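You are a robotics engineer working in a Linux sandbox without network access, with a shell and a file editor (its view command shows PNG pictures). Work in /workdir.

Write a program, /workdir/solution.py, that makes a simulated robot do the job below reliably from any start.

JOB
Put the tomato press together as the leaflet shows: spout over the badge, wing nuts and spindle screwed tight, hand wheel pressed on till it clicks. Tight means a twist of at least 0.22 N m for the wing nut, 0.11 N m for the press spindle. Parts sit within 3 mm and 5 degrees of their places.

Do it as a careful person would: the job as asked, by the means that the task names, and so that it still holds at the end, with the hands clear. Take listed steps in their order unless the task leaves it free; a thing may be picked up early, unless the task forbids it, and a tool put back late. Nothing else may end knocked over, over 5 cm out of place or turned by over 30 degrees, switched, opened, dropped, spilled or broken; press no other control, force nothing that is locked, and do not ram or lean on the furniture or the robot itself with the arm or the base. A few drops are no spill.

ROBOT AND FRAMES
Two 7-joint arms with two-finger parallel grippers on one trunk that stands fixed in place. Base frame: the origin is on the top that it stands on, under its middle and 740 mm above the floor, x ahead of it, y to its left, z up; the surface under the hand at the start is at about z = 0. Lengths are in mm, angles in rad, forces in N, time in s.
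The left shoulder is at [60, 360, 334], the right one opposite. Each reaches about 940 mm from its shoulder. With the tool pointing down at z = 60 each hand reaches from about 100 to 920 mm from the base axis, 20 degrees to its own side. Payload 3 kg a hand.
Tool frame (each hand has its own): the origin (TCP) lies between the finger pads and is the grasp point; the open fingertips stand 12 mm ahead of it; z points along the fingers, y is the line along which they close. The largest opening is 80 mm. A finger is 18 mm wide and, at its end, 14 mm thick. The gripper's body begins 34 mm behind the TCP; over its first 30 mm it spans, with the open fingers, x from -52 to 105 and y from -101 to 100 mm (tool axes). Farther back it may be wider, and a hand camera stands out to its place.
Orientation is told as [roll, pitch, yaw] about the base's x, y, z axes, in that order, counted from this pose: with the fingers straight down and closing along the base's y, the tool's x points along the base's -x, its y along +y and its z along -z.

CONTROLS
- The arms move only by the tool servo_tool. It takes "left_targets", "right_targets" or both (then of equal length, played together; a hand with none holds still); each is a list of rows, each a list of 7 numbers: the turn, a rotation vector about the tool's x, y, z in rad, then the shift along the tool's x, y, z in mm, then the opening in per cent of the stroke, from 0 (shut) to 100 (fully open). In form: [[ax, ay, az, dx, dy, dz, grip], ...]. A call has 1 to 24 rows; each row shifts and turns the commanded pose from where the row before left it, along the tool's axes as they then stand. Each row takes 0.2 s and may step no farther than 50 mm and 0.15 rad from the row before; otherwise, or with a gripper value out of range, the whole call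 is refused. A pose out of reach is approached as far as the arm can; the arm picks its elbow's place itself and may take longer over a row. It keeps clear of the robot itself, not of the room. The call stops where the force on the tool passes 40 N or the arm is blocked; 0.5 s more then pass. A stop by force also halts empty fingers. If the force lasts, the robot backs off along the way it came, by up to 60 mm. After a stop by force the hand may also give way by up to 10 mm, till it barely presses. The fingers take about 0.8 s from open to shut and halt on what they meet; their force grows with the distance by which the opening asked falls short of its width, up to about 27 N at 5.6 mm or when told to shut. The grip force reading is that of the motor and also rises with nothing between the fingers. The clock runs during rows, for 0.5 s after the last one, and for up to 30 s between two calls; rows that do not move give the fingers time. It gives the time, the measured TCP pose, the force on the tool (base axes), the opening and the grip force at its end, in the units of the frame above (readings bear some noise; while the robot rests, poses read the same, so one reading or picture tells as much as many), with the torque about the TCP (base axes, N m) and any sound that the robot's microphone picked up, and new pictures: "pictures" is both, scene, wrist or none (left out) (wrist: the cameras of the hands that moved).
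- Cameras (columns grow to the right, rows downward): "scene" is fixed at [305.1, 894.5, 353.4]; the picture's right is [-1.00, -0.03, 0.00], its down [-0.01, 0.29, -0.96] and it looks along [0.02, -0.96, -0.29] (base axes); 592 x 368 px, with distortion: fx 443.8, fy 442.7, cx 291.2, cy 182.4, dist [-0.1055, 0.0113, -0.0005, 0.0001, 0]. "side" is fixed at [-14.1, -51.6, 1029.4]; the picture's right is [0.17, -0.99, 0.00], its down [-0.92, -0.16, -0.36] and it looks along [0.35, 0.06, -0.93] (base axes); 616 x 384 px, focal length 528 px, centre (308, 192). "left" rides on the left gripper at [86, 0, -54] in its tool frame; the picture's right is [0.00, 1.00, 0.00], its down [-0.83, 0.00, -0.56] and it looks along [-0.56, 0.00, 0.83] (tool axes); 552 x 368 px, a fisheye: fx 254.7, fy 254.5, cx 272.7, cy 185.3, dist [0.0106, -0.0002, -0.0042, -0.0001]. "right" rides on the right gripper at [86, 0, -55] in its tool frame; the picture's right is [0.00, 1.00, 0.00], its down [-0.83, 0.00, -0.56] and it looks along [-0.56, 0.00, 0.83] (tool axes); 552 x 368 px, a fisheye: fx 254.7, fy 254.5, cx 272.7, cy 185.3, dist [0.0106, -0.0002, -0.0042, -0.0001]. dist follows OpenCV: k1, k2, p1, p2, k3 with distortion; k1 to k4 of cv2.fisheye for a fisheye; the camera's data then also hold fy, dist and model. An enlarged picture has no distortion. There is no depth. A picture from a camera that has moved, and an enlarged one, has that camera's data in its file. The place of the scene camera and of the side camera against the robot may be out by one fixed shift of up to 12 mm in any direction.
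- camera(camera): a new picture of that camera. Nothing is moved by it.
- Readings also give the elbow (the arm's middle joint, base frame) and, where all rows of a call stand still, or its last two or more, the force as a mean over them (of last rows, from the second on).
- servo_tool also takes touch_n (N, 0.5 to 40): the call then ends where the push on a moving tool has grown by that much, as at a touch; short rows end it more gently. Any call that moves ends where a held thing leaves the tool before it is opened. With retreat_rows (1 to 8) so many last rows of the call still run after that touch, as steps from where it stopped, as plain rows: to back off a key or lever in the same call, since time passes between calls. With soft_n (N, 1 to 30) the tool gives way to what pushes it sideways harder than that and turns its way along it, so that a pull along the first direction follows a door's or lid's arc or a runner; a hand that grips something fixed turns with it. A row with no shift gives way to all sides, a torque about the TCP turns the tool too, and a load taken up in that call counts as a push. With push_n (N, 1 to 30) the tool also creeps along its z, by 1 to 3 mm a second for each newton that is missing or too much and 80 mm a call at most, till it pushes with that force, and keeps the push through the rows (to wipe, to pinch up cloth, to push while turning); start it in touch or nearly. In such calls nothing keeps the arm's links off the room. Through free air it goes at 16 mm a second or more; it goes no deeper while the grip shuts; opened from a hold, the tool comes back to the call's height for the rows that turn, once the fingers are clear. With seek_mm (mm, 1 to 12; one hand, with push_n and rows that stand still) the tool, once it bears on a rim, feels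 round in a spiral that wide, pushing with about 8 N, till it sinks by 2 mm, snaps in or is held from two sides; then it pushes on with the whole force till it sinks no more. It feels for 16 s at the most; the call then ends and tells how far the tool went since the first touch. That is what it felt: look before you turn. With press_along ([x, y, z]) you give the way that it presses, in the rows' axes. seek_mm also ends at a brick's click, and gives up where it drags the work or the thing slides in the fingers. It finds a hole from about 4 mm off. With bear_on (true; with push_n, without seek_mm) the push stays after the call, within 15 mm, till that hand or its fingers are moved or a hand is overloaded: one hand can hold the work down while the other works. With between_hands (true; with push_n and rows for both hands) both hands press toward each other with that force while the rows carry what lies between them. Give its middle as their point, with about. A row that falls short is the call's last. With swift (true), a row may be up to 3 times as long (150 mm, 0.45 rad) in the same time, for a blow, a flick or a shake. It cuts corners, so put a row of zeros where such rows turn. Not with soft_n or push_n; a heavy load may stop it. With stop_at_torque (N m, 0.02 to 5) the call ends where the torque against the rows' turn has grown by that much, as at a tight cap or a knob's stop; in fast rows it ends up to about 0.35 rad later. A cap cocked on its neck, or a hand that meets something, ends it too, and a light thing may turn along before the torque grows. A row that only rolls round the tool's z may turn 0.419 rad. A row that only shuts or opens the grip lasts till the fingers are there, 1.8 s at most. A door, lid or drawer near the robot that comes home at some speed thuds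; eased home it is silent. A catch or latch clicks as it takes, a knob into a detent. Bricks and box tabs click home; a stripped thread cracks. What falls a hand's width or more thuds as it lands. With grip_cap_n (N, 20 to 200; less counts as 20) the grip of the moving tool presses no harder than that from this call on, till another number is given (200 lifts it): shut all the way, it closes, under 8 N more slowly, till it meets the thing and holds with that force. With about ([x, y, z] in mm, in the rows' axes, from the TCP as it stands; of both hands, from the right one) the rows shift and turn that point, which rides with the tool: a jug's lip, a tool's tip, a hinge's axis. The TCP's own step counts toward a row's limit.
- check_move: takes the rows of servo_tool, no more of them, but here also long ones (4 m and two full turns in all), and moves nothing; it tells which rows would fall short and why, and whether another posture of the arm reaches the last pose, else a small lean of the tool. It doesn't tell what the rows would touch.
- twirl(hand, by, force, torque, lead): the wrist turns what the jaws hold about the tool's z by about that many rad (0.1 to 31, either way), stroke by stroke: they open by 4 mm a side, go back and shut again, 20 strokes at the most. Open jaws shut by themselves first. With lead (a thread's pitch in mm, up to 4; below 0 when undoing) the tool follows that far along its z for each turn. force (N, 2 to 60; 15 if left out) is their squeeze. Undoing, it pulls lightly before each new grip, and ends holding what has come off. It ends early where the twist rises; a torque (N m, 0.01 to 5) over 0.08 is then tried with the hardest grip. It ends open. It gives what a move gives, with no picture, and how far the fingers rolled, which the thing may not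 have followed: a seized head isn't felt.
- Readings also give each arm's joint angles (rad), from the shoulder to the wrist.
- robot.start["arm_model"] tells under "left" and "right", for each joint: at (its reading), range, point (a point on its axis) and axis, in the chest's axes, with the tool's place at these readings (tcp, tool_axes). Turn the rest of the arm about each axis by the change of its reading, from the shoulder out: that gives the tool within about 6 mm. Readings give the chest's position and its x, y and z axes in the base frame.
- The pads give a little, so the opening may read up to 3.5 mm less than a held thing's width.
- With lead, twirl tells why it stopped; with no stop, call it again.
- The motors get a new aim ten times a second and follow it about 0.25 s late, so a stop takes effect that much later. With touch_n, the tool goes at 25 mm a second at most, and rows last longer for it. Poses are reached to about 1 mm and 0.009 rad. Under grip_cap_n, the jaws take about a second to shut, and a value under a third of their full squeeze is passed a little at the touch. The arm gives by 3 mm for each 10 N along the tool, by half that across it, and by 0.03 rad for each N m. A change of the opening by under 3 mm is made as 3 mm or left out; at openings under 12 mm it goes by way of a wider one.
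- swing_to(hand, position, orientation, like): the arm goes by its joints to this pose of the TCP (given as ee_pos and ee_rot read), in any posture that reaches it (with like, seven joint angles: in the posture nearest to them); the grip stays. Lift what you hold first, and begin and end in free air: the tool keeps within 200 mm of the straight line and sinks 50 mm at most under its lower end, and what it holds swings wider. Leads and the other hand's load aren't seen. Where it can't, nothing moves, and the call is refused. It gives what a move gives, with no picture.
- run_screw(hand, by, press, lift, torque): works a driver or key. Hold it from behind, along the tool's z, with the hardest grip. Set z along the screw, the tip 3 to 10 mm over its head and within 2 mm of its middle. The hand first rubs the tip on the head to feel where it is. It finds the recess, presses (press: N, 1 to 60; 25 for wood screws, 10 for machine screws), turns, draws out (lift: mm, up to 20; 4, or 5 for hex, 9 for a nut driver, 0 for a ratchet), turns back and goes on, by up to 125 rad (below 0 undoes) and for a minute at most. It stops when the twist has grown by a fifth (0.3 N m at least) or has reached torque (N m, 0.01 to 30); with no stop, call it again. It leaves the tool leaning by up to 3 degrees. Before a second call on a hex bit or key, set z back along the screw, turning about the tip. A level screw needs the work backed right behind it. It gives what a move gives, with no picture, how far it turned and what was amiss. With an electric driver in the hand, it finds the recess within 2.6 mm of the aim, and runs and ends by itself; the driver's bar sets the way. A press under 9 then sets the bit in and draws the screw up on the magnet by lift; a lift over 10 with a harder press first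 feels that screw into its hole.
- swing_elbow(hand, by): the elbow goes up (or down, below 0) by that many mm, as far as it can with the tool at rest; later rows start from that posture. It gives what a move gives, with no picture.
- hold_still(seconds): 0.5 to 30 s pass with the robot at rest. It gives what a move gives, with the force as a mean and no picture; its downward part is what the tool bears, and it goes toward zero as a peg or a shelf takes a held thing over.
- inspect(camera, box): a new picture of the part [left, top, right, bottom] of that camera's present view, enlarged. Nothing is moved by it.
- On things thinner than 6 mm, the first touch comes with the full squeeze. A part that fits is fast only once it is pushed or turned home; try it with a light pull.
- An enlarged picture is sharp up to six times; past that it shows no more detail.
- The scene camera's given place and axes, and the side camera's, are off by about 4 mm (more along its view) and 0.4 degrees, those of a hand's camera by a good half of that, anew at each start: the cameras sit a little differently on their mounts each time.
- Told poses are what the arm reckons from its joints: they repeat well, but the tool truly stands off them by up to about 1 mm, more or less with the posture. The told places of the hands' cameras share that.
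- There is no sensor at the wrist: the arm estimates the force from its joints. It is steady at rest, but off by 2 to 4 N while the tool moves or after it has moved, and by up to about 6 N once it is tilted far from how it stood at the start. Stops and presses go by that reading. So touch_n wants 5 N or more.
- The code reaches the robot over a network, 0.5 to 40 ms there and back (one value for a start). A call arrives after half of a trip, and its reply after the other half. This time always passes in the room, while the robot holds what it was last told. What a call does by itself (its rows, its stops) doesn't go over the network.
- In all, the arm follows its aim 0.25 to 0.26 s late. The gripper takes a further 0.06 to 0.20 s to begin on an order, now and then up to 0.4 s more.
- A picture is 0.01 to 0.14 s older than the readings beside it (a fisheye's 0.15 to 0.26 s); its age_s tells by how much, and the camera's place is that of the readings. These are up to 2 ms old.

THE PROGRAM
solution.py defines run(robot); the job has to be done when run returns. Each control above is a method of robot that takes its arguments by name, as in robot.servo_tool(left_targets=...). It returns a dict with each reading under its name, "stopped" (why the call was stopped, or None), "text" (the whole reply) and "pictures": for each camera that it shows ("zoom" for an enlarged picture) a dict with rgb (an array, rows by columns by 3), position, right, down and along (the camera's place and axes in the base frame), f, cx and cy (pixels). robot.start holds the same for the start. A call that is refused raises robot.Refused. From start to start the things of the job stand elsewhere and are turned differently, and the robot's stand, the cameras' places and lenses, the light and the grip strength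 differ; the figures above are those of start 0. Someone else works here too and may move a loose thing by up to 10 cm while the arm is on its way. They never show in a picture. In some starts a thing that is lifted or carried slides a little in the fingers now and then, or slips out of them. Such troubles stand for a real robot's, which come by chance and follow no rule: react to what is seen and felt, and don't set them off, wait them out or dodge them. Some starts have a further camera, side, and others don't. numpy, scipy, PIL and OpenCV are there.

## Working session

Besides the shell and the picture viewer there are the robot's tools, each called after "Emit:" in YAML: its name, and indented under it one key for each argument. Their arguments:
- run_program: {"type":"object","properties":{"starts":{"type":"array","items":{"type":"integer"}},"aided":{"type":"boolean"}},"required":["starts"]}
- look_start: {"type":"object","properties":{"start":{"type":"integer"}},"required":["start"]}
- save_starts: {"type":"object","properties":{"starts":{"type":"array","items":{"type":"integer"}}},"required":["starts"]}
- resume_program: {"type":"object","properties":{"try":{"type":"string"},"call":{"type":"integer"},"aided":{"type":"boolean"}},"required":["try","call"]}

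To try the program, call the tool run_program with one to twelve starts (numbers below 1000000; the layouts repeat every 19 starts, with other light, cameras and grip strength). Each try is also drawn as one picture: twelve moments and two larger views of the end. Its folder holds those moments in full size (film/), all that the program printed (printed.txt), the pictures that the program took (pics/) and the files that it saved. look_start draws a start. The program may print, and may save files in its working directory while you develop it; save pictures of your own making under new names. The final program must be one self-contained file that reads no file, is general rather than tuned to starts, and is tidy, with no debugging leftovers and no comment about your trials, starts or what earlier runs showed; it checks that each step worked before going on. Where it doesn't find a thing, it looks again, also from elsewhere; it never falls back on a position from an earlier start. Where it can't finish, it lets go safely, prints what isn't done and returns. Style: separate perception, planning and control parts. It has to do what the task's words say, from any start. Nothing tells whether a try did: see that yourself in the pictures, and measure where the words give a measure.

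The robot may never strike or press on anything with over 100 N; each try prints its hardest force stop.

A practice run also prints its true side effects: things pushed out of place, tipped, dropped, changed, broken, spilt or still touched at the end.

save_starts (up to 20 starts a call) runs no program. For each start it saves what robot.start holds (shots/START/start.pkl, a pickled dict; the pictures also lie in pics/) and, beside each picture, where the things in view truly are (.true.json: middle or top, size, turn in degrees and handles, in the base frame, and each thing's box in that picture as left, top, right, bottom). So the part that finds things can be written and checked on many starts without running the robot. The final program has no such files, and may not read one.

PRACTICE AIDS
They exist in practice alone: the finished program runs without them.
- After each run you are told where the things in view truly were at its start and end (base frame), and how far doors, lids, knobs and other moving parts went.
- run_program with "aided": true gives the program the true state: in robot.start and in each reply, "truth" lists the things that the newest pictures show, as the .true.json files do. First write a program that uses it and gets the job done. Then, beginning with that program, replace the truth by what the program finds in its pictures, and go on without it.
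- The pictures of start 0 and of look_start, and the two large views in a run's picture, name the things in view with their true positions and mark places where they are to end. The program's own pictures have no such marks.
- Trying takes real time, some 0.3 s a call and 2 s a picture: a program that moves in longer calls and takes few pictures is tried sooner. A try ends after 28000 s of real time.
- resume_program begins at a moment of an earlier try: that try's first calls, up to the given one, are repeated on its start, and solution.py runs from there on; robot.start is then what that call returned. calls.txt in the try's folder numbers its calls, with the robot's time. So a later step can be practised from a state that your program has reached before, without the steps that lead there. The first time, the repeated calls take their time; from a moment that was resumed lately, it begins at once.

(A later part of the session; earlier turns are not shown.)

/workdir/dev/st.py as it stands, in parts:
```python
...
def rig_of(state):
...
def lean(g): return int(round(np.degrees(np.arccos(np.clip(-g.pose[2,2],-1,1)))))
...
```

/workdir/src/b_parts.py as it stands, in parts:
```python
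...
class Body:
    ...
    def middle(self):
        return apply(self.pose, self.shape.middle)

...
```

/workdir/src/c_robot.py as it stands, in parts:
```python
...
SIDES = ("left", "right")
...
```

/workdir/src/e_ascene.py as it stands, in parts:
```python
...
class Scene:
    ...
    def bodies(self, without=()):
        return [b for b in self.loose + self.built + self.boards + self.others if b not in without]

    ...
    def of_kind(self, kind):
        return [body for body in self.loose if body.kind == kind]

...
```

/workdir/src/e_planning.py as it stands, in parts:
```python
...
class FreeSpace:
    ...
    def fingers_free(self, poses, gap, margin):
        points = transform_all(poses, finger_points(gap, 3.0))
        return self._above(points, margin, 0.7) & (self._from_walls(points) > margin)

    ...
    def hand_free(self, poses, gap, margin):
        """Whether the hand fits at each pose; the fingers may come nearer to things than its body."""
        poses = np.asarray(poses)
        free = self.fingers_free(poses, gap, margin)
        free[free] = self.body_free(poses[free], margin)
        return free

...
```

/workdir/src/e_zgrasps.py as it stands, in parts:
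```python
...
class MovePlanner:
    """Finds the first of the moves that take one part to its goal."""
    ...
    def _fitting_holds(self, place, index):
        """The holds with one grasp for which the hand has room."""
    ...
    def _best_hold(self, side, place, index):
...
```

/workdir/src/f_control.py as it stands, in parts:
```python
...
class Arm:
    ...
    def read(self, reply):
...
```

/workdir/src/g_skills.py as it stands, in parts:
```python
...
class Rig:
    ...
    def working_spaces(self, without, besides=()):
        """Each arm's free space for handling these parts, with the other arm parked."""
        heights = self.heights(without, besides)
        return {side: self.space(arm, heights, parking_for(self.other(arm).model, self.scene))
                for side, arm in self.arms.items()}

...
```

```bash
cd /workdir && cat src/b_parts.py src/e_ascene.py
```

```text
# ======================================================================================
# The parts of the press. Each has its origin at the middle of its underside, z up.
# ======================================================================================

COLUMN_X = 82.0
BOARD_TOP, BASE_TOP, WASHER_PEG_TOP = 8.0, 18.0, 16.0
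TUBE, SLEEVE_PEGS, WASHER_PEGS = shift(20, -12), (shift(20, 100), shift(20, 45)), (shift(-70, 105), shift(-70, 55))
WING = [(6.5, 3), (14, 4.7), (20.6, 12), (20.3, 17.5), (18, 20.5), (13, 20.4), (6.5, 10.5)]

NUT_ROLL = 0.28    # a nut that lies on its side rolls this far, until one wing is on the ground

# How high the level tops, on which other things may lie, are above a thing's underside.
TOPS = {"drying board": BOARD_TOP, "peg board": BOARD_TOP, "base": BASE_TOP, "basin": 4.0, "disc": 7.0, "plate": 6.0,
        "crossbar": 16.0}
TWO_ENDED = ("sleeve", "washer", "drum")    # parts that are the same either way up

SPOUT = cylinder(5, 59, 84, frame=shift(z=9) @ rot_x(math.pi / 2))
BADGE = box(-36, 36, -70, -67, 3, 15)
SPINDLE_TUBE = cylinder(9.4, BOARD_TOP, 42, bore=6.8, frame=TUBE)

SHAPES = {
    "base": Shape(
        box(-99, 99, -67, 67, 1, 17), BADGE,
        *[Round([(3.85, 17), (4, 153.6), (2.9, 156)], frame=shift(x)) for x in (-COLUMN_X, COLUMN_X)],
        *[Round([(5.3, 18), (5.3, 22), (2, 28)], frame=shift(x, y)) for x in (-46.7, 46.7) for y in (-46.7, 46.7)]),
    "basin": Shape(
        Round([(60, 0), (60, 26)], [(57.5, 4), (57.5, 26)]), Round([(5, 4), (5, 12.7), (3.7, 14)]), SPOUT),
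    "disc": Shape(
        Round([(43.5, 0.3), (43.5, 7), (11.8, 7), (11.8, 22)], [(6, 0), (6, 22)]),
        Round([(41.4, 8)], [(39.2, 8)])),
    "drum": Shape(Round([(47.8, 0.2), (47.8, 65.8)], [(45.6, 0), (44.6, 1.1), (44.6, 64.9), (45.6, 66)])),
    "plate": Shape(Round([(43.5, 0), (43.5, 6), (11.9, 6), (11.9, 56), (4, 56), (4, 62.8), (2.8, 64)])),
    "button": Shape(Round([(12, 0.2), (12, 8.8), (12, 13), (11, 14)], [(5.3, 0), (4.7, 0.8), (4.7, 9)])),
    "sleeve": Shape(Round([(10, 0), (10, 110)], [(5.6, 0), (4.5, 1), (4.5, 109), (5.6, 110)])),
    "crossbar": Shape(box(-100, 100, -16, 16, 0, 16), Round([(13.9, 16), (13.9, 24)], [(6.6, 16), (6.6, 23), (7.6, 24)]),
                      *[Round([(4.8, 16)], frame=shift(x)) for x in (-COLUMN_X, COLUMN_X)]),
    "washer": Shape(Round([(10.45, 0), (10.95, 0.5), (10.95, 2.5), (10.45, 3)],
                          [(5.1, 0), (4.5, 0.6), (4.5, 2.4), (5.1, 3)])),
    "nut": Shape(Round([(8, 0.3), (8, 10.8)], [(5.2, 0), (4.3, 0.9), (4.3, 10.1), (5.2, 11)]),
                 *[Prism(WING, -2, 2, rot_z(a) @ rot_x(math.pi / 2)) for a in (0, math.pi)]),
    "spindle": Shape(Round([(3.8, 0), (6, 2.4), (6, 32), (11.8, 32), (11.8, 53.6), (5, 54), (5, 64), (4.2, 65)])),
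    "wheel": Shape(Round([(12.7, 0), (12.7, 15.2), (28, 15.2), (28, 25.1)], [(5.2, 0), (5.2, 10)])),
    "drying board": Shape(box(-138, 138, -148, 148, 0, BOARD_TOP)),
    "peg board": Shape(
        box(-119, 119, -129, 129, 0, BOARD_TOP), SPINDLE_TUBE,
        *[cylinder(3.5, BOARD_TOP, 40, frame=peg) for peg in SLEEVE_PEGS],
        *[Round([(7, BOARD_TOP), (7, WASHER_PEG_TOP), (3.1, WASHER_PEG_TOP), (3.1, 20)], frame=peg) for peg in WASHER_PEGS]),
    "leaflet": Shape(Prism([(-97, 0), (97, 0), (97, 268), (48, 268)], -210, 210, rot_x(math.pi / 2))),
}


class Body:
    """A part at a pose."""

    def __init__(self, kind, pose):
        self.kind, self.shape, self.pose = kind, SHAPES[kind], pose
        self.snug = False        # whether it has been spun down its thread to a stop
        self.fumbles = 0         # how often the fingers have closed on it poorly
        self.moves = 0           # how often it has been set down
        self.examined = False    # whether it has been seen from close by
        self.sure = True         # whether the pictures leave little doubt that it is there

    @property
    def middle(self):
        return apply(self.pose, self.shape.middle)

    @property
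    def upright_pose(self):
        return upright(self.pose, 0.7 * self.shape.high[2])

    def surface(self, step):
        return apply(self.pose, self.shape.surface(step))

    def covers(self, points, inset=0.0):
        """Which points lie over or under the body, if it stands upright."""
        local = apply(inverse(self.pose), points)[..., :2]
        if isinstance(self.shape.solids[0], Round):
            return np.linalg.norm(local, axis=-1) < self.shape.high[0] - inset
        return ((local > self.shape.low[:2] + inset) & (local < self.shape.high[:2] - inset)).all(-1)


class Thread(NamedTuple):
    pitch: float
    tight: float     # the twist (N m) from which on it counts as tight
    snug: float      # the twist up to which the fingertips can spin it


class Fit(NamedTuple):
    """How a part goes onto another one."""

    kind: str
    mate: str
    seat: tuple               # its place in the mate's frame
    entry: float              # how far above its seat it first meets anything
    drop: float = 0.0         # how far above its seat it may be let go
    guide: str = None         # the part, itself loose on its seat, that it has to pass on its way down
    play: float = None        # if it is so loose that it has to be slid to the middle: how far off it may stay
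    stand_off: float = 0.0    # how far above its seat it comes to rest until it is screwed or pressed home
    thread: Thread = None


COLUMNS = (COLUMN_X, -COLUMN_X)
LEAFLET_STEPS = [
    Fit("basin", "base", (0, 0, 18), 8, play=2.0),
    Fit("disc", "base", (0, 0, 22), 10, guide="basin", play=2.0),
    Fit("drum", "base", (0, 0, 22), 7, guide="disc", play=2.8),
    Fit("plate", "base", (0, 0, 44), 44, guide="drum", play=1.5),
    Fit("button", "plate", (0, 0, 56), 8, drop=4),
    *[Fit("sleeve", "base", (x, 0, 18), 138, drop=8) for x in COLUMNS],
    Fit("crossbar", "base", (0, 0, 128), 28),
    *[Fit("washer", "base", (x, 0, 144), 12, drop=5) for x in COLUMNS],
    *[Fit("nut", "base", (x, 0, 147), 9, stand_off=7.6, thread=Thread(1.25, 0.22, 0.15)) for x in COLUMNS],
    Fit("spindle", "crossbar", (0, 0, -8), 32, stand_off=21.0, thread=Thread(3.0, 0.11, 0.3)),
    Fit("wheel", "spindle", (0, 0, 54), 11, stand_off=2.0),
]


def look_alikes(kind, pose, count=24):
    """The poses at which a part of this kind fills the same space."""
    if kind in ("base", "basin"):
        return [pose]
    if kind in ("crossbar", "nut"):
        return [pose, pose @ rot_z(math.pi)]
    poses = [pose]
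    if kind in TWO_ENDED and pose[2, 2] < 0.5:
        poses.append(pose @ shift(z=SHAPES[kind].high[2]) @ rot_x(math.pi))
    if tilt_of(pose) > 0.1:
        poses = [p @ rot_z(math.atan2(p[2, 1], p[2, 0])) for p in poses]
    return [p @ rot_z(a) for p in poses for a in circle_of(count)]


def nearest_alike(kind, pose, reference):
    return max(look_alikes(kind, pose, 180), key=lambda alike: (alike[:3, :3] * reference[:3, :3]).sum())


# ======================================================================================
# What is known about the table
# ======================================================================================

SHUT_IN = 50.0    # nearer than this to the press, a hand hardly gets down to the table


def pieces_of(group):
    """The shapes of a group of bodies, each with its pose in the first one's frame."""
    return [(body.shape, inverse(group[0].pose) @ body.pose) for body in group]


def move_group(group, pose):
    """Move bodies together, so that the first one comes to this pose."""
    for body, (_, relative) in zip(group, pieces_of(group)):
        body.pose = pose @ relative


class Scene:
    """The things on the table."""

    def __init__(self):
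        self.loose, self.built, self.boards, self.others = [], [], [], []
        self.walls = (690.0, -530.0)
        self.absent = []    # bodies that a close look did not find where they were thought to be

    def bodies(self, without=()):
        return [b for b in self.loose + self.built + self.boards + self.others if b not in without]

    def blockers(self, without=()):
        return [(b.shape, b.pose) for b in self.loose + self.built if b not in without]

    def part(self, kind):
        return next(b for b in self.built if b.kind == kind)

    def build(self, body):
        """From now on the body is a part of the press."""
        self.loose.remove(body)
        self.built.append(body)

    def unbuild(self):
        """The last part of the press no longer counts as one."""
        self.loose.append(self.built.pop())

    def steps_left(self):
        return LEAFLET_STEPS[max(len(self.built) - 1, 0):]

    def of_kind(self, kind):
        return [body for body in self.loose if body.kind == kind]

    def at_press(self, kind):
        """The loose parts of a kind that lie on the press or right beside it."""
        return [body for body in self.of_kind(kind) if self.built[0].covers(body.middle, -SHUT_IN)]

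    def riders(self, body):
        """The loose parts that lie on this one."""
        if body.kind not in TOPS or tilt_of(body.pose) > 0.1:
            return []
        return [other for other in self.loose if other is not body and body.covers(other.middle, 3.0)
                and 0 < other.surface(6.0)[:, 2].min() - body.pose[2, 3] < TOPS[body.kind] + 5]

    def relocate(self, body, pose):
        """A part has been carried to this pose, with whatever lay on it."""
        riders = self.riders(body)
        move_group([body, *riders], pose)
        body.moves += 1
        for rider in riders:
            rider.examined = False

    def groups(self):
        """The parts of the press, in groups that have play against each other."""
        loose = [("basin",), ("disc",), ("drum",), ("plate", "button")]
        groups = [[body for body in self.built if body.kind in kinds] for kinds in loose]
        return [group for group in [[b for b in self.built if b not in sum(groups, [])], *groups] if group]

    def flats(self):
        """The level tops on which things may lie: (body, height of its top)."""
        return [(b, b.pose[2, 3] + TOPS[b.kind]) for b in self.boards + self.built if b.kind in TOPS]

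    def ground(self, points, inset=0.0):
        """The height of the top that lies under each point."""
        heights = np.zeros(len(points))
        for body, top in self.flats():
            heights[body.covers(points, inset) & (points[:, 2] > top - 20)] = top
        for peg in self.pegs(WASHER_PEGS):
            heights[np.linalg.norm(points[:, :2] - peg[:2, 3], axis=1) < 7 - inset / 2] = WASHER_PEG_TOP
        return heights

    def clearance(self, body):
        """How far a body is above what it lies on."""
        points = body.surface(3.0)
        return (points[:, 2] - self.ground(points, 2.5)).min()

    def set_down(self, body):
        """Take out a small error in the height at which a loose body was seen."""
        clearance = self.clearance(body)
        if abs(clearance) < (3.5 if body.examined else 6.0):
            body.pose = moved(body.pose, -clearance * UP)

    def resting_places(self, places):
        """Those of the places at which a thing could lie, each at the height of what it would lie on."""
        keep = (places[:, 0] < self.walls[0]) & (places[:, 1] > self.walls[1])
        places = places[keep]
        found = [places + self.ground(places + 20 * UP)[:, None] * UP]
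        found += [places[body.covers(places)] + top * UP for body, top in self.flats() if top > 40]
        for peg in self.pegs(WASHER_PEGS):
            found.append(places[np.linalg.norm(places[:, :2] - peg[:2, 3], axis=1) < 12] + WASHER_PEG_TOP * UP)
        return np.concatenate(found)

    def pegs(self, frames):
        return [board.pose @ frame for board in self.boards if board.kind == "peg board" for frame in frames]


class HeightMap:
    """The height of everything that stands on the table, seen from above."""

    CORNER, SIZE, CELL = np.array([-150.0, -750.0]), np.array([960.0, 1620.0]), 1.5
    BLOCK = 8

    def __init__(self, bodies):
        self.heights = np.zeros((self.SIZE / self.CELL).astype(int), np.float32)
        for points in [TRUNK.surface(4.0)] + [b.surface(4.0 if b.shape.reach > 200 else 1.4) for b in bodies]:
            np.maximum.at(self.heights, self.cells(points, self.CELL, self.heights), points[:, 2])
        self._grown = {}

    def raised(self, height, nearest_x):
        """The map as if things of this height stood everywhere beyond the given x."""
        result, first = copy.copy(self), int((nearest_x - self.CORNER[0]) / self.CELL)
        result.heights, result._grown = self.heights.copy(), {}
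        result.heights[first:] = np.maximum(self.heights[first:], height)
        return result

    def cells(self, points, size, grid):
        index = ((points[..., :2] - self.CORNER) / size).astype(np.int32)
        return np.clip(index[..., 0], 0, grid.shape[0] - 1), np.clip(index[..., 1], 0, grid.shape[1] - 1)

    def height(self, points, margin):
        """The greatest height within the margin around each point."""
        if margin not in self._grown:
            width = 2 * int(round(margin / self.CELL)) + 1
            disc = cv2.getStructuringElement(cv2.MORPH_ELLIPSE, (width, width))
            self._grown[margin] = cv2.dilate(self.heights, disc)
        return self._grown[margin][self.cells(points, self.CELL, self.heights)]

    def ball_height(self, centres, radius):
        """The lowest height that a ball's centre may have at each place."""
        size = self.CELL * self.BLOCK
        if ("ball", radius) not in self._grown:
            rows, columns = self.heights.shape
            coarse = self.heights.reshape(rows // self.BLOCK, self.BLOCK, -1, self.BLOCK).max((1, 3))
            n = int(radius / size) + 1
            padded, grown = np.pad(coarse, n), np.zeros_like(coarse)
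            for i, j in itertools.product(range(-n, n + 1), repeat=2):
                gap = max(0.0, math.hypot(i, j) - 0.7) * size
                if gap < radius:
                    window = padded[n + i:n + i + len(coarse), n + j:n + j + coarse.shape[1]]
                    grown = np.maximum(grown, window + math.sqrt(radius ** 2 - gap ** 2))
            self._grown["ball", radius] = grown
        grown = self._grown["ball", radius]
        return grown[self.cells(centres, size, grown)]
```

```bash
cd /workdir && cat > dev/w1.py <<'EOF'
import os;os.environ['OMP_NUM_THREADS']=os.environ['OPENBLAS_NUM_THREADS']='1'
exec(open('/workdir/dev/st.py').read())
r,rig=rig_of('043_start99/state_0422*');sc=rig.scene
b=sc.of_kind('disc')[0];print(b.pose.round(2),b.middle,sc.walls,[(o.kind,o.middle.round()) for o in sc.bodies()])
sp=rig.working_spaces([b]);P=MovePlanner(b,sp)
for i,g in enumerate(P.grasps):
    h=P._fitting_holds(P.start,i)
    if h: print(i,lean(g),g.width,len(h),[P._best_hold(s,P.start,i) is not None for s in SIDES])
for g in P.grasps[-2:]:
    tools=np.reshape(P.start.poses,(-1,4,4))@g.pose;print(tools[0].round(2))
    print(sp['left'].hand_free(tools,80,1.5),sp['left'].fingers_free(tools,73,0))
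EOF
python3 dev/w1.py; cat src/e_planning.py
```

```text
[[  1.00   0.01   0.00 609.78]
 [  0.01  -1.00  -0.00 346.37]
 [  0.00   0.00  -1.00  22.00]
 [  0.00   0.00   0.00   1.00]] [609.78 346.37  10.85] (np.float64(739.0), np.float64(-581.0)) [('crossbar', array([ 432.00, -200.00,   20.00])), ('drum', array([415.00, 254.00,  41.00])), ('plate', array([270.00, 259.00,  40.00])), ('disc', array([610.00, 346.00,  11.00])), ('wheel', array([ 338.00, -328.00,   21.00])), ('sleeve', array([ 362.00, -155.00,   63.00])), ('sleeve', array([ 362.00, -100.00,   63.00])), ('washer', array([271.00, -96.00,  18.00])), ('washer', array([ 271.00, -145.00,   18.00])), ('spindle', array([ 233.00, -210.00,   20.00])), ('button', array([ 207.00, -131.00,   12.00])), ('nut', array([ 311.00, -250.00,   16.00])), ('nut', array([ 227.00, -172.00,   16.00])), ('base', array([297.00,  57.00,  78.00])), ('basin', array([286.00,  58.00,  31.00])), ('drying board', array([344.00, 334.00,   4.00])), ('peg board', array([ 341.00, -200.00,   21.00])), ('leaflet', array([618.00,  76.00, 134.00]))]
18 150 74 3 [False, False]
19 150 74 5 [False, False]
[[  0.07  -1.00  -0.04 612.44]
 [ -0.86  -0.08   0.50 312.23]
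 [ -0.50   0.00  -0.87  18.68]
 [  0.00   0.00   0.00   1.00]]
[False False False False False False False False False False  True  True  True False False False False False False False False False False False] [False False False False False False False  True  True  True  True  True  True  True  True  True  True  True  True False False False False False]
[[ -0.07   1.00  -0.04 612.44]
 [  0.86   0.08   0.50 312.23]
 [  0.50   0.00  -0.87  18.68]
 [  0.00   0.00   0.00   1.00]]
[False False False False False False False False  True  True  True  True  True False False False False False False False False False False False] [False False False False False False False  True  True  True  True  True  True  True  True  True  True  True  True False False False False False]


# ======================================================================================
# Planning: free space, postures and paths
# ======================================================================================

MAST, MAST_RADIUS = (-45.0, 0.0), 30.0
SHELF_DEPTH, SHELF_UNDERSIDE = 260.0, 725.0
SHOULDER, PEDESTAL_RADIUS = (60.0, 360.0), 76.0

# Postures in which an arm waits: the usual one, and another for when the press stands close to its shoulder.
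PARKINGS = {"left": np.array([[-0.6, -0.75, 0, 2.35, 0, 1.54, 0], [-1.9, -0.35, 0, 2.35, 0, 2.0, 0]]),
            "right": np.array([[0.0, -0.75, 0, 2.35, 0, 1.54, 0], [-0.4, -0.75, 0, 2.35, 0, 1.54, 0]])}


def parking_for(arm, scene):
    """The waiting posture that leaves the other hand room to turn above the press's columns."""
    options = PARKINGS[arm.side]
    if not scene.built:
        return options[0]
    above = apply(scene.built[0].pose, [(x, 0, z) for x in COLUMNS for z in (250, 330, 400)])
    room = nearest(arm.balls(arm.frames(options))[0], above)
    return options[np.argmax(np.minimum(room, 190.0))]


def transform_all(poses, points):
    return points.astype(np.float32) @ poses[:, :3, :3].transpose(0, 2, 1).astype(np.float32) \
        + poses[:, None, :3, 3].astype(np.float32)


def nearest(first, second):
    """For each of n sets of points, the least distance to another set (or to its own n-th set)."""
    second = second[None] if second.ndim == 2 else second
    return np.sqrt(((first[:, :, None] - second[:, None]) ** 2).sum(-1).min((1, 2)))


def finger_points(gap, step):
    return np.concatenate([apply(frame, FINGER.surface(step)) for frame in finger_frames(gap)])


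class FreeSpace:
    """What one arm may do while the other arm and all things stand still."""

    def __init__(self, heights, walls, arm, other_arm, other_joints):
        self.heights, self.arm = heights, arm
        self.front_wall, self.side_wall = walls
        self.pedestals = np.array([arm.shoulder[:2], other_arm.shoulder[:2]])
        balls, hand = other_arm.balls(other_arm.frames(other_joints))
        self.other = np.concatenate([balls[0], hand[0]])

    def _above(self, points, margin, rise):
        return (points[..., 2] > self.heights.height(points, margin) + rise).all(1)

    def _from_walls(self, points):
        return np.minimum(self.front_wall - points[..., 0], points[..., 1] - self.side_wall).min(1)

    def _from_shelf(self, points):
        return np.hypot(np.maximum(0, self.front_wall - SHELF_DEPTH - points[..., 0]),
                        np.maximum(0, SHELF_UNDERSIDE - points[..., 2])).min(1)

    @staticmethod
    def _from_mast(points):
        return np.linalg.norm(points[..., :2] - MAST, axis=-1).min(1) - MAST_RADIUS

    def fingers_free(self, poses, gap, margin):
        points = transform_all(poses, finger_points(gap, 3.0))
        return self._above(points, margin, 0.7) & (self._from_walls(points) > margin)

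    def body_free(self, poses, margin):
        """Whether the hand, apart from its fingers, fits at each pose."""
        free = np.ones(len(poses), bool)
        for step in (40.0, 18.0, 7.0):
            body = transform_all(poses[free], HAND.surface(step))
            free[free] = self._above(body, margin + 4.0, margin + 1.0) & (self._from_walls(body) > 15)
        return free

    def hand_free(self, poses, gap, margin):
        """Whether the hand fits at each pose; the fingers may come nearer to things than its body."""
        poses = np.asarray(poses)
        free = self.fingers_free(poses, gap, margin)
        free[free] = self.body_free(poses[free], margin)
        return free

    def _room(self, frames):
        """The least room, beyond a basic allowance, between this arm and walls, shelf and robot."""
        balls, hand = self.arm.balls(frames)
        big, small = self.arm.BALL_RADIUS, self.arm.HAND_BALL_RADIUS
        room = [self._from_walls(balls[:, 2:]) - big - 12, self._from_walls(hand[:, :-2]) - small - 12,
                self._from_walls(transform_all(frames[:, 7], self.arm.FINGER_CORNERS)) / 4 + 4.5,
                self._from_shelf(balls) - big, self._from_shelf(hand) - small - 25,
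                SHELF_UNDERSIDE - hand[..., 2].max(1) - small,
                self._from_mast(balls) - big, self._from_mast(hand) - small - 12,
                nearest(balls[:, 2:], self.other) - 2 * big - 34, nearest(hand, self.other) - big - small - 34,
                (nearest(balls[:, -6:], balls[:, :3]) - 2 * big - 12) / 2.5, nearest(hand, balls[:, :10]) - big - small - 5]
        corners = transform_all(frames[:, 7], self.arm.HAND_CORNERS)
        for points, radius, top in ((balls[:, 9:], big - 10, 400), (hand, small - 10, 400), (corners, 24, 126)):
            off_axis = np.linalg.norm(points[:, :, None, :2] - self.pedestals, axis=-1).min(-1)
            room.append(np.maximum(off_axis - PEDESTAL_RADIUS, points[..., 2] - top).min(1) - radius)
        return np.min(room, axis=0)

    def _arm_above(self, frames, margin):
        outer = self.arm.balls(frames)[0][:, 2:-1]
        return (outer[..., 2] > self.heights.ball_height(outer, self.arm.BALL_RADIUS + margin)).all(1)

    def arm_free(self, joints, margin=12.0, room=None):
        joints = np.atleast_2d(joints)
        frames = self.arm.frames(joints)
        return self._arm_above(frames, margin) & (self._room(frames) > (margin if room is None else room))

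    def hovers(self, tools, points, margin=12.0):
        """Whether the given points of hand and load are well above all things at each tool pose."""
        return self._above(transform_all(np.asarray(tools), points), margin + 10, margin + 6)

    def travel_free(self, joints, points, margin=12.0, room=None):
        joints = np.atleast_2d(joints)
        free = self.arm_free(joints, margin, room)
        free[free] = self.hovers(self.arm.frames(joints[free])[:, 7], points, margin)
        return free

    def strain(self, joints):
        """A measure of how awkward postures are."""
        frames = self.arm.frames(joints)
        axes = frames[:, :7, :3, 2]
        jacobian = np.concatenate([np.cross(axes, frames[:, 7:, :3, 3] - frames[:, :7, :3, 3]) / 400, axes], 2)
        agility = np.linalg.svd(jacobian, compute_uv=False)[:, -1]
        near_limit = np.maximum(0, 0.4 - np.minimum(joints - self.arm.limits[:, 0], self.arm.limits[:, 1] - joints))
        return (12 * (near_limit ** 2).sum(1) + 12 * np.maximum(0, 0.22 - agility)
                + np.maximum(0, 600 - frames[:, 3, 2, 3]) / 150
                + np.maximum(0, 25 - self._room(frames)) / 15
                + 0.25 * (joints[:, [0, 2]] ** 2).sum(1) + 0.08 * joints[:, 4] ** 2)

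    def ranked_postures(self, poses, costs, near=None, wrist_room=False):
        """The free postures for poses of the given costs, the best first: (index of the pose, joints, cost).
        Those that are much like an earlier one are left out."""
        if not len(poses):
            return
        index, joints = self.arm.postures(poses)
        keep = (np.abs(joints[:, [0, 2, 4]]) < 2.2).all(1)
        keep[keep] = self.arm_free(joints[keep], 8.0, 5.0) & self.arm.welcome(joints[keep])
        index, joints = index[keep], joints[keep]
        costs = np.array(costs)[index] + self.strain(joints)
        if wrist_room:
            costs += 3.0 * np.abs(joints[:, 6] - self.arm.stroke_start)
        if near is not None:
            costs += 0.15 * np.linalg.norm(joints - near, axis=1)
        while (costs < np.inf).any():
            k = np.argmin(costs)
            yield index[k], joints[k], costs[k]
            alike = np.linalg.norm((joints - joints[k]) * [1, 1, 1, 1, 0.5, 1, 0.2], axis=1) < 0.35
            costs[alike & (index == index[k])] = np.inf
            costs[alike] += 0.5

    def lookout(self, eye, aim, near, points):
        """A posture in which the hand's camera looks from about this place at the aim, or None."""
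        poses, misses = [], []
        for offset in ((0, 0, 0), (0, 0, 40), (30, 0, 0), (-30, 0, 0), (0, 30, 0), (0, -30, 0)):
            camera = shift(*np.add(eye, offset))
            along = unit(aim - camera[:3, 3])
            for sign in (1, -1):
                right = unit(np.cross(np.cross(along, (0, sign, 0)), along))
                camera[:3, :3] = np.c_[right, np.cross(along, right), along]
                poses.append(camera @ rot_x(-0.19) @ inverse(CAMERA_MOUNT))
                misses.append(np.linalg.norm(offset) / 40)
        ranked = itertools.islice(self.ranked_postures(poses, misses, near), 20)
        return next((joints for _, joints, _ in ranked if self.travel_free(joints, points)[0]), None)

    def glide(self, joints, goal):
        """The posture after a straight move of the tool, or None if the arm is not free all the way."""
        start = self.arm.tool(joints)
        length = np.linalg.norm(goal[:3, 3] - start[:3, 3]) + 150 * np.linalg.norm(rotation_vector(inverse(start) @ goal))
        passed, slack = [joints], min(0.02, self.arm.slack(joints) - 0.03)
        for share in spaced(0.0, 1.0, 30 / max(length, 1.0))[1:]:
            passed.append(self.arm.follow(passed[-1], blend(start, goal, share)))
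            if passed[-1] is None or np.abs(passed[-1] - passed[-2]).max() > 0.5 or self.arm.slack(passed[-1]) < slack:
                return None
        room = min(3.0, self._room(self.arm.frames(joints))[0] - 1)
        return passed[-1] if self.arm_free(np.array(passed[1:]), 4.0, room).all() else None

    def way_free(self, joints, way, points):
        """Whether the tool may move straight from pose to pose, near to where it hovers."""
        for start, end in zip(way, way[1:]):
            if not self.hovers([blend(start, end, share) for share in np.linspace(0, 1, 9)[1:]], points, 2.0).all():
                return False
            joints = self.glide(joints, end)
            if joints is None:
                return False
        return True

    def rise_clear(self, joints, points, least):
        """The posture straight above this one from which the arm may travel, or None."""
        tool = self.arm.tool(joints)
        for lift in least + np.arange(0, 260, 20):
            raised = moved(tool, lift * UP)
            if self.hovers([raised], points, 13.0)[0]:
                hover = self.glide(joints, raised)
                if hover is None or self.travel_free(hover, points, room=-math.inf)[0]:
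                    return hover
        return None

    def above(self, joints, points):
        """This posture if the arm may travel from it, else one straight above it, else None."""
        return joints if self.travel_free(joints, points, 9.0, -math.inf)[0] else self.rise_clear(joints, points, 10)

    def _margin_at(self, joints, points):
        """The margin to things that a way from or to these postures can keep, or None."""
        return next((m for m in (7.0, 2.0, -3.0) if self.travel_free(joints, points, m, -math.inf).all()), None)

    def _line_free(self, start, end, points):
        steps = int(np.abs((end - start) * [1, 1, 1, 1, 0.6, 0.6, 0.3]).sum() / 0.04) + 2
        line = np.linspace(start, end, steps + 1)[1:-1]
        room = min(9.0, self._room(self.arm.frames([start, end])).min() - 1)
        margin = self._margin_at([start, end], points)
        if margin is None or self.arm.welcome([start, end]).all() and not self.arm.welcome(line).all():
            return False
        return all(self.travel_free(part, points, margin, room).all() for part in (line[::5], line))

    def path(self, start, goal, points):
        """Joint waypoints from start to goal (two random trees, then cut short), or None."""
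        if self._margin_at([start, goal], points) is None:
            return None
        if self._line_free(start, goal, points):
            return [goal]
        trees = [[[start]], [[goal]]]
        for attempt in range(1200):
            growing, other = trees[attempt % 2], trees[1 - attempt % 2]
            anchor = growing[self.arm.random.integers(len(growing))][-1] if attempt % 3 else \
                start + self.arm.random.uniform() * (goal - start)
            branch = self._grown(growing, anchor, min(0.3 + attempt / 60, 1.2), points)
            for facing in self._nearest(other, branch[-1]) if branch else ():
                if self._line_free(facing[-1], branch[-1], points):
                    path = branch + facing[::-1]
                    return self._shorten(path[::-1] if attempt % 2 else path, points)[1:]
        return None

    @staticmethod
    def _nearest(tree, joints):
        return sorted(tree, key=lambda branch: np.linalg.norm((branch[-1] - joints)[:6]) + 0.1 * len(branch))[:2]

    def _grown(self, tree, anchor, spread, points):
        """Add a branch that leads toward a random posture around the anchor. Returns it, or None."""
        target = anchor + self.arm.random.normal(0, self.arm.random.uniform(0.15, spread), 7)
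        target = np.clip(target, *(self.arm.limits + [0.06, -0.06]).T)
        target[[0, 2]] = np.clip(target[[0, 2]], -2.0, 2.0)
        branch = self._nearest(tree, target)[0]
        ends = branch[-1] + np.array([[1.0], [0.6], [0.3]]) * (target - branch[-1])
        for end in ends[self.travel_free(ends, points) & self.arm.welcome(ends)]:
            if self._line_free(branch[-1], end, points):
                tree.append(branch + [end])
                return tree[-1]
        return None

    def _shorten(self, path, points):
        random = self.arm.random
        for _ in range(10 + 5 * len(path)):
            k = int(random.integers(1, len(path) - 1))
            if self._line_free(path[k - 1], path[k + 1], points):
                path = path[:k] + path[k + 1:]
                if len(path) == 2:
                    break
                continue
            share = random.uniform(0.2, 0.8)
            between = path[k - 1] + share * (path[k + 1] - path[k - 1])
            nearer = path[k] + random.uniform(0.1, 0.5, 7) * (between - path[k])
            if self.travel_free(nearer, points, 9.0)[0] and self._line_free(path[k - 1], nearer, points) \
                    and self._line_free(nearer, path[k + 1], points):
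                path[k] = nearer
        return path
```

```bash
cd /workdir && cat dev/slips.py; python3 dev/slips.py 2>&1 | tail -60; cat src/f_control.py
```

```text
import glob,re,sys,numpy as np
num=lambda s:[float(x) for x in re.findall(r'-?\d+\.?\d*',s)]
for d in sorted(glob.glob('runs/0[3-9]*_start*')):
    try: L=open(d+'/log.txt').read().split('\n');M={int(l.split()[0]):l for l in open(d+'/moves.txt')}
    except: continue
    picks=0;out=[];last=0;pr=None
    for i,l in enumerate(L):
        m=re.match(r'\[(\d+)\] +(\w+) (.*)',l)
        if not m: continue
        c,w,rest=int(m[1]),m[2],m[3]
        if w=='shut': last=c;picks+=1
        if w=='press': pr=np.array(num(rest)[:2])
        if w=='TROUBLE' and 'slipped' in rest:
            P=np.array([num(M[k])[2:5] for k in range(last,c+1) if k in M])
            out.append('   %s calls %d path %.0f from-pick %.0f to-press %.0f z %.0f'%(rest.split()[1],c-last,np.linalg.norm(np.diff(P,axis=0),axis=1).sum(),np.linalg.norm((P[-1]-P[0])[:2]),np.linalg.norm(P[-1,:2]-pr) if pr is not None else -1,P[-1,2]))
    print(d[5:],'picks',picks,*['\n'+o for o in out])
039_start65 picks 20 
   wheel calls 3 path 196 from-pick 1 to-press 421 z 222
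039_start76 picks 33 
   crossbar calls 2 path 45 from-pick 1 to-press 261 z 67 
   nut calls 3 path 44 from-pick 0 to-press 341 z 65 
   nut calls 5 path 120 from-pick 44 to-press 248 z 120
041_start58 picks 8 
   sleeve calls 6 path 278 from-pick 103 to-press 87 z 289
041_start69 picks 26
041_start72 picks 25 
   drum calls 5 path 176 from-pick 1 to-press 200 z 244 
   spindle calls 189 path 15035 from-pick 409 to-press 153 z 358
041_start74 picks 12 
   disc calls 3 path 176 from-pick 1 to-press 361 z 207 
   button calls 5 path 173 from-pick 1 to-press 363 z 195 
   washer calls 17 path 770 from-pick 285 to-press 81 z 202
042_start77 picks 49 
   washer calls 6 path 466 from-pick 91 to-press 137 z 198 
   nut calls 2 path 47 from-pick 0 to-press 153 z 77 
   sleeve calls 49 path 1160 from-pick 186 to-press 220 z 360 
   nut calls 3 path 195 from-pick 1 to-press 195 z 214
042_start78 picks 21
042_start79 picks 23
042_start80 picks 0
042_start81 picks 33 
   nut calls 8 path 277 from-pick 48 to-press 285 z 115 
   spindle calls 3 path 266 from-pick 208 to-press 338 z 146
042_start82 picks 63
042_start83 picks 0
042_start85 picks 39 
   drum calls 3 path 43 from-pick 1 to-press 244 z 113 
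   nut calls 5 path 188 from-pick 142 to-press 325 z 66 
   wheel calls 5 path 194 from-pick 1 to-press 405 z 220
042_start86 picks 23
042_start87 picks 4
042_start89 picks 28 
   basin calls 12 path 1174 from-pick 301 to-press -1 z 208 
   washer calls 7 path 342 from-pick 167 to-press 97 z 203 
   washer calls 11 path 457 from-pick 218 to-press 403 z 58
042_start90 picks 3 
   disc calls 13 path 988 from-pick 256 to-press 470 z 299
043_start102 picks 32 
   basin calls 1 path 12 from-pick 1 to-press -1 z 37 
   disc calls 2 path 44 from-pick 0 to-press 377 z 73 
   button calls 5 path 150 from-pick 89 to-press 295 z 123 
   nut calls 5 path 125 from-pick 1 to-press 229 z 149 
   nut calls 1 path 11 from-pick 1 to-press 190 z 40
043_start106 picks 30 
   nut calls 6 path 258 from-pick 61 to-press 300 z 141 
   wheel calls 8 path 660 from-pick 114 to-press 376 z 356
043_start111 picks 22 
   basin calls 1 path 12 from-pick 0 to-press -1 z 37 
   plate calls 5 path 80 from-pick 20 to-press 180 z 131 
   nut calls 7 path 283 from-pick 85 to-press 176 z 211
043_start112 picks 30 
   drum calls 2 path 45 from-pick 1 to-press 204 z 113 
   washer calls 5 path 237 from-pick 124 to-press 165 z 175
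043_start113 picks 25
043_start99 picks 3 
   disc calls 11 path 1143 from-pick 239 to-press 429 z 275


# ======================================================================================
# Control I: one arm's motions, grip and camera
# ======================================================================================

TOUCH, BUMP = 7.0, 15.0    # forces (N) that end a careful move, and a move through what should be air


class Trouble(Exception):
    """A step that did not go as planned."""


class NoWay(Trouble):
    """An arm did not get somewhere, but has touched nothing."""


class Arm:
    """Drives one arm and keeps track of its state and of what it holds."""

    ROW_SHIFT, ROW_TURN, ROW_ROLL, ROWS = 40.0, 0.14, 0.4, 24
    FIELD = np.array([[-180.0, -170.0], [180.0, 165.0]])    # the useful part of the fisheye picture

    def __init__(self, robot, side):
        self.robot, self.side = robot, side
        self.model = Kinematics(side, robot.start)
        self.load = None
        self.read(robot.start)
        self.take(None, np.eye(4))
        self.opening = self.gap
        self.lens = robot.start["pictures"][side]
        self.told_mount = placed(CAMERA_MOUNT, apply(inverse(self.pose), self.lens["position"]))
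        self.mount_error, self.wood = np.eye(4), np.zeros(2)

    def read(self, reply):
        def value(name):
            return np.array(reply[f"{self.side}_{name}"], float)

        self.reply = reply
        self.pose = pose_from_reading(value("ee_pos"), value("ee_rot"))
        self.joints, self.gap = value("joint angles"), float(value("finger_gap"))
        self.force, self.torque = value("ft_force"), value("torque")
        if self.load and self.gap < self.load_width / 4:
            lost, self.load = self.load, None
            lost.pose, lost.sure = moved(lost.pose, (self.pose[:3, 3] - lost.middle) * (1, 1, 0)), False
            raise Trouble(f"the {lost.kind} slipped out of the fingers")

    def points(self):
        return hand_points(self.gap, self.load and self.load.shape, inverse(self.grip))

    def blockers(self, tool):
        held = [(self.load.shape, tool @ self.grip)] if self.load else []
        return [(FINGER, tool @ frame) for frame in finger_frames(self.gap)] + held

    def rows(self, rows, **options):
        """Play rows of (turn, shift) in the tool's axes. Returns why they were stopped, or None."""
        grip = float(np.clip(self.opening / FULL_GAP * 100, 0, 100))
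        for first in range(0, len(rows), self.ROWS):
            targets = [[*map(float, row), grip] for row in rows[first:first + self.ROWS]]
            self.read(self.robot.servo_tool(**{self.side + "_targets": targets}, pictures="none", **options))
            if self.reply["stopped"]:
                return self.reply["stopped"]
        return None

    def move(self, *way, step=ROW_SHIFT, **options):
        """Straight moves of the tool from pose to pose. Returns why they were stopped, or None."""
        rows = []
        for start, goal in zip((self.pose, *way), way):
            change = inverse(start) @ goal
            spin = rotation_vector(change)
            count = int(max(np.linalg.norm(change[:3, 3]) / step, np.linalg.norm(spin) / self.ROW_TURN)) + 1
            rows += [[*spin / count, *turn(-spin * k / count)[:3, :3] @ change[:3, 3] / count] for k in range(count)]
        return self.rows(rows, **options)

    def go(self, *way, **options):
        """The same through free air, where nothing should stop the tool."""
        stop = self.move(*way, **options)
        if stop:
            raise Trouble(f"the {self.side} hand was stopped on its way")
        if distance_between(self.pose, way[-1]) > 8:
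            self.model.shun(self.joints)
            raise NoWay(f"the {self.side} hand does not reach where it was sent")

    def settle(self, goal, point=(0.0, 0.0, 0.0), tolerance=0.35, lean=0.012):
        """Go to a pose, and correct until the given point of the tool is where that pose has it."""
        self.go(goal, step=25.0)
        for _ in range(5):
            miss, leaning = apply(goal, point) - apply(self.pose, point), angle_between(self.pose, goal) > lean
            if np.linalg.norm(miss[:2]) < tolerance and abs(miss[2]) < 1.0 and not leaning:
                break
            self.go(goal if leaning else moved(self.pose, 0.7 * miss))
        note("settle", _, miss, angle_between(self.pose, goal))

    def lower(self, distance, step, **options):
        """Straight down, or up, in rows of at most one step. Returns why that was stopped, or None."""
        count = int(abs(distance) / step) + 1
        return self.rows([[0, 0, 0, *(-distance / count * self.pose[2, :3])]] * count, **options)

    def feel_down(self, height, step, force=TOUCH):
        """Down to a height, going on after a touch as long as the tool gets deeper. Returns whether it got there."""
        for attempt in range(4):
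            before = self.pose[2, 3]
            if before < height + 0.5 or not self.lower(before - height, 1.0 if attempt else step, touch_n=force):
                return True
            note("touch", self.pose[2, 3] - height, self.force)
            if before - self.pose[2, 3] < 1.5 or self.pose[2, 3] < height + 4 and step <= 1.0:
                break
        return False

    def seek(self):
        """The held part bears on a rim: feel around until it sinks."""
        self.rows([[0.0] * 6] * 3, push_n=TOUCH, seek_mm=3.0, press_along=(-self.pose[2, :3]).tolist())
        note("seek", self.pose[:3, 3], self.force, self.reply["text"].split("\n")[0][:200], self.reply["stopped"])

    def hop(self, joints):
        """Go to a nearby posture. Returns False if the robot refuses."""
        pose = self.model.tool(joints)
        try:
            self.read(self.robot.swing_to(hand=self.side, position=pose[:3, 3].tolist(),
                                          orientation=angles_of(pose).tolist(), like=joints.tolist()))
        except self.robot.Refused:
            note("refused", self.side, self.joints, joints)
            return False
        if np.abs((self.joints - joints)[[1, 3, 5]]).max() > 0.05: note("swing off", self.side, joints, self.joints - joints, self.pose[:3, 3] - pose[:3, 3])    # DEV
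        if self.reply["stopped"]:
            raise Trouble(f"the {self.side} arm was stopped: {self.reply['stopped']}")
        return True

    def swing(self, joints):
        """Go to a posture along the straight line in joint space, in short hops.
        Returns the posture to which the robot refused to go, or None."""
        hops = int((np.abs(joints - self.joints) / [0.7, 0.7, 0.9, 0.7, 1.2, 1.2, 2.9]).max()) + 1
        waypoints, refusals = list(np.linspace(self.joints, joints, hops + 1)[1:]), 0
        while waypoints:
            if self.hop(waypoints[0]):
                waypoints.pop(0)
            elif refusals < 4 and np.abs(waypoints[0] - self.joints).max() > 0.4:
                refusals += 1
                waypoints.insert(0, (self.joints + waypoints[0]) / 2)
            else:
                return waypoints[0]
        return None

    def set_opening(self, opening, **options):
        self.opening = opening
        self.rows([[0.0] * 6], **options)

    def shut_gently(self, width):
        """Close the fingers on something of about this width, without knocking it."""
        steps = [*spaced(self.gap, max(width - 4, 0.0), 3.5)[1:], 0.0] if width > 12 else [0.0]
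        self.opening = 0.0
        targets = [[0.0] * 6 + [float(gap / FULL_GAP * 100)] for gap in steps]
        self.read(self.robot.servo_tool(**{self.side + "_targets": targets}, pictures="none"))

    def twirl(self, angle, thread):
        """Spin what is between the fingers along its thread. Returns how far they rolled, and why they stopped."""
        self.load = None
        self.read(self.robot.twirl(hand=self.side, by=angle, force=15, lead=math.copysign(thread.pitch, angle),
                                   torque=thread.snug))
        self.opening = self.gap
        note("twirl", self.pose[:3, 3], self.gap, {k: v for k, v in self.reply.items() if k in ("fingers rolled", "strokes", "stopped")}, self.reply["text"][:300] if angle < 0 else "")
        return self.reply["fingers rolled"], self.reply["stopped"]

    def twist(self):
        """The torque with which things resist a roll of the tool."""
        return -self.torque @ self.pose[:3, 2]

    def take(self, body, grip):
        """Note that the fingers hold this body, at this pose in the tool's frame."""
        self.load, self.load_width, self.last_down = body, self.gap, -self.pose[2, :3]
        self.grip = self.first_grip = grip

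    def rest(self, seconds=0.5):
        self.read(self.robot.hold_still(seconds=seconds))

    def offsets_of(self, tool, points):
        """Where points show in the hand camera's fisheye picture, from its centre."""
        local = apply(inverse(tool @ self.told_mount), points)
        angles = np.arctan2(np.hypot(local[..., 0], local[..., 1]), local[..., 2])
        return self.lens["f"] * angles[..., None] * unit(local[..., :2])

    def share_seen(self, tool, points, others):
        """The share of the points that the camera would show with the hand at this pose."""
        offsets, eye = self.offsets_of(tool, points), (tool @ self.told_mount)[:3, 3]
        seen = ((offsets > self.FIELD[0] + 10) & (offsets < self.FIELD[1] - 10)).all(1)
        for blocker in self.blockers(tool) + others:
            seen[seen] = ~hidden_by(*blocker, points[seen], eye)
        return seen.mean()

    def photo(self, points, margin):
        """An enlarged picture of the points and a margin around them. The arm should be at rest."""
        points = (np.reshape(points, (-1, 1, 3)) + margin * np.r_[np.eye(3), -np.eye(3)]).reshape(-1, 3)
        offsets = np.clip(self.offsets_of(self.pose, points), *self.FIELD)
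        half = np.minimum(max(np.ptp(offsets, axis=0).max() / 2, 46), np.ptp(self.FIELD, axis=0) / 2)
        middle = np.clip((offsets.min(0) + offsets.max(0)) / 2, self.FIELD[0] + half, self.FIELD[1] - half)
        return self.zoom(middle - half, middle + half)

    def zoom(self, low, high):
        """An enlarged picture of a part of the fisheye's, given by its corners' offsets from the centre."""
        frame = [int(v) for v in np.r_[low, high] + [self.lens["cx"], self.lens["cy"]] * 2]
        picture = self.robot.inspect(camera=self.side, box=frame)["pictures"]["zoom"]
        view = View(np.asarray(picture["rgb"]), camera_pose(picture) @ self.mount_error, picture["f"],
                    (picture["cx"] - 0.5, picture["cy"] - 0.5), self.blockers(self.pose))
        view.wood = self.wood
        return view

    def calibrate(self):
        """Find how the camera really sits on the hand, from pictures of the finger pads."""
        self.mount_error, shots = np.eye(4), []
        for gap in (24.0, 76.0):
            self.set_opening(gap)
            self.rest()
            for side in (-1, 1):
                view = self.photo(apply(self.pose, (0, side * (gap / 2 + 5), 2)), 21.0)
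                view.pose = self.told_mount
                shots.append((view, pad_edges(self.gap, side)))
        error, support = true_mount(shots)
        note("mount", self.side, error[:3, 3], support)
        if support > 0.6:
            self.mount_error = error
        return support > 0.6
```

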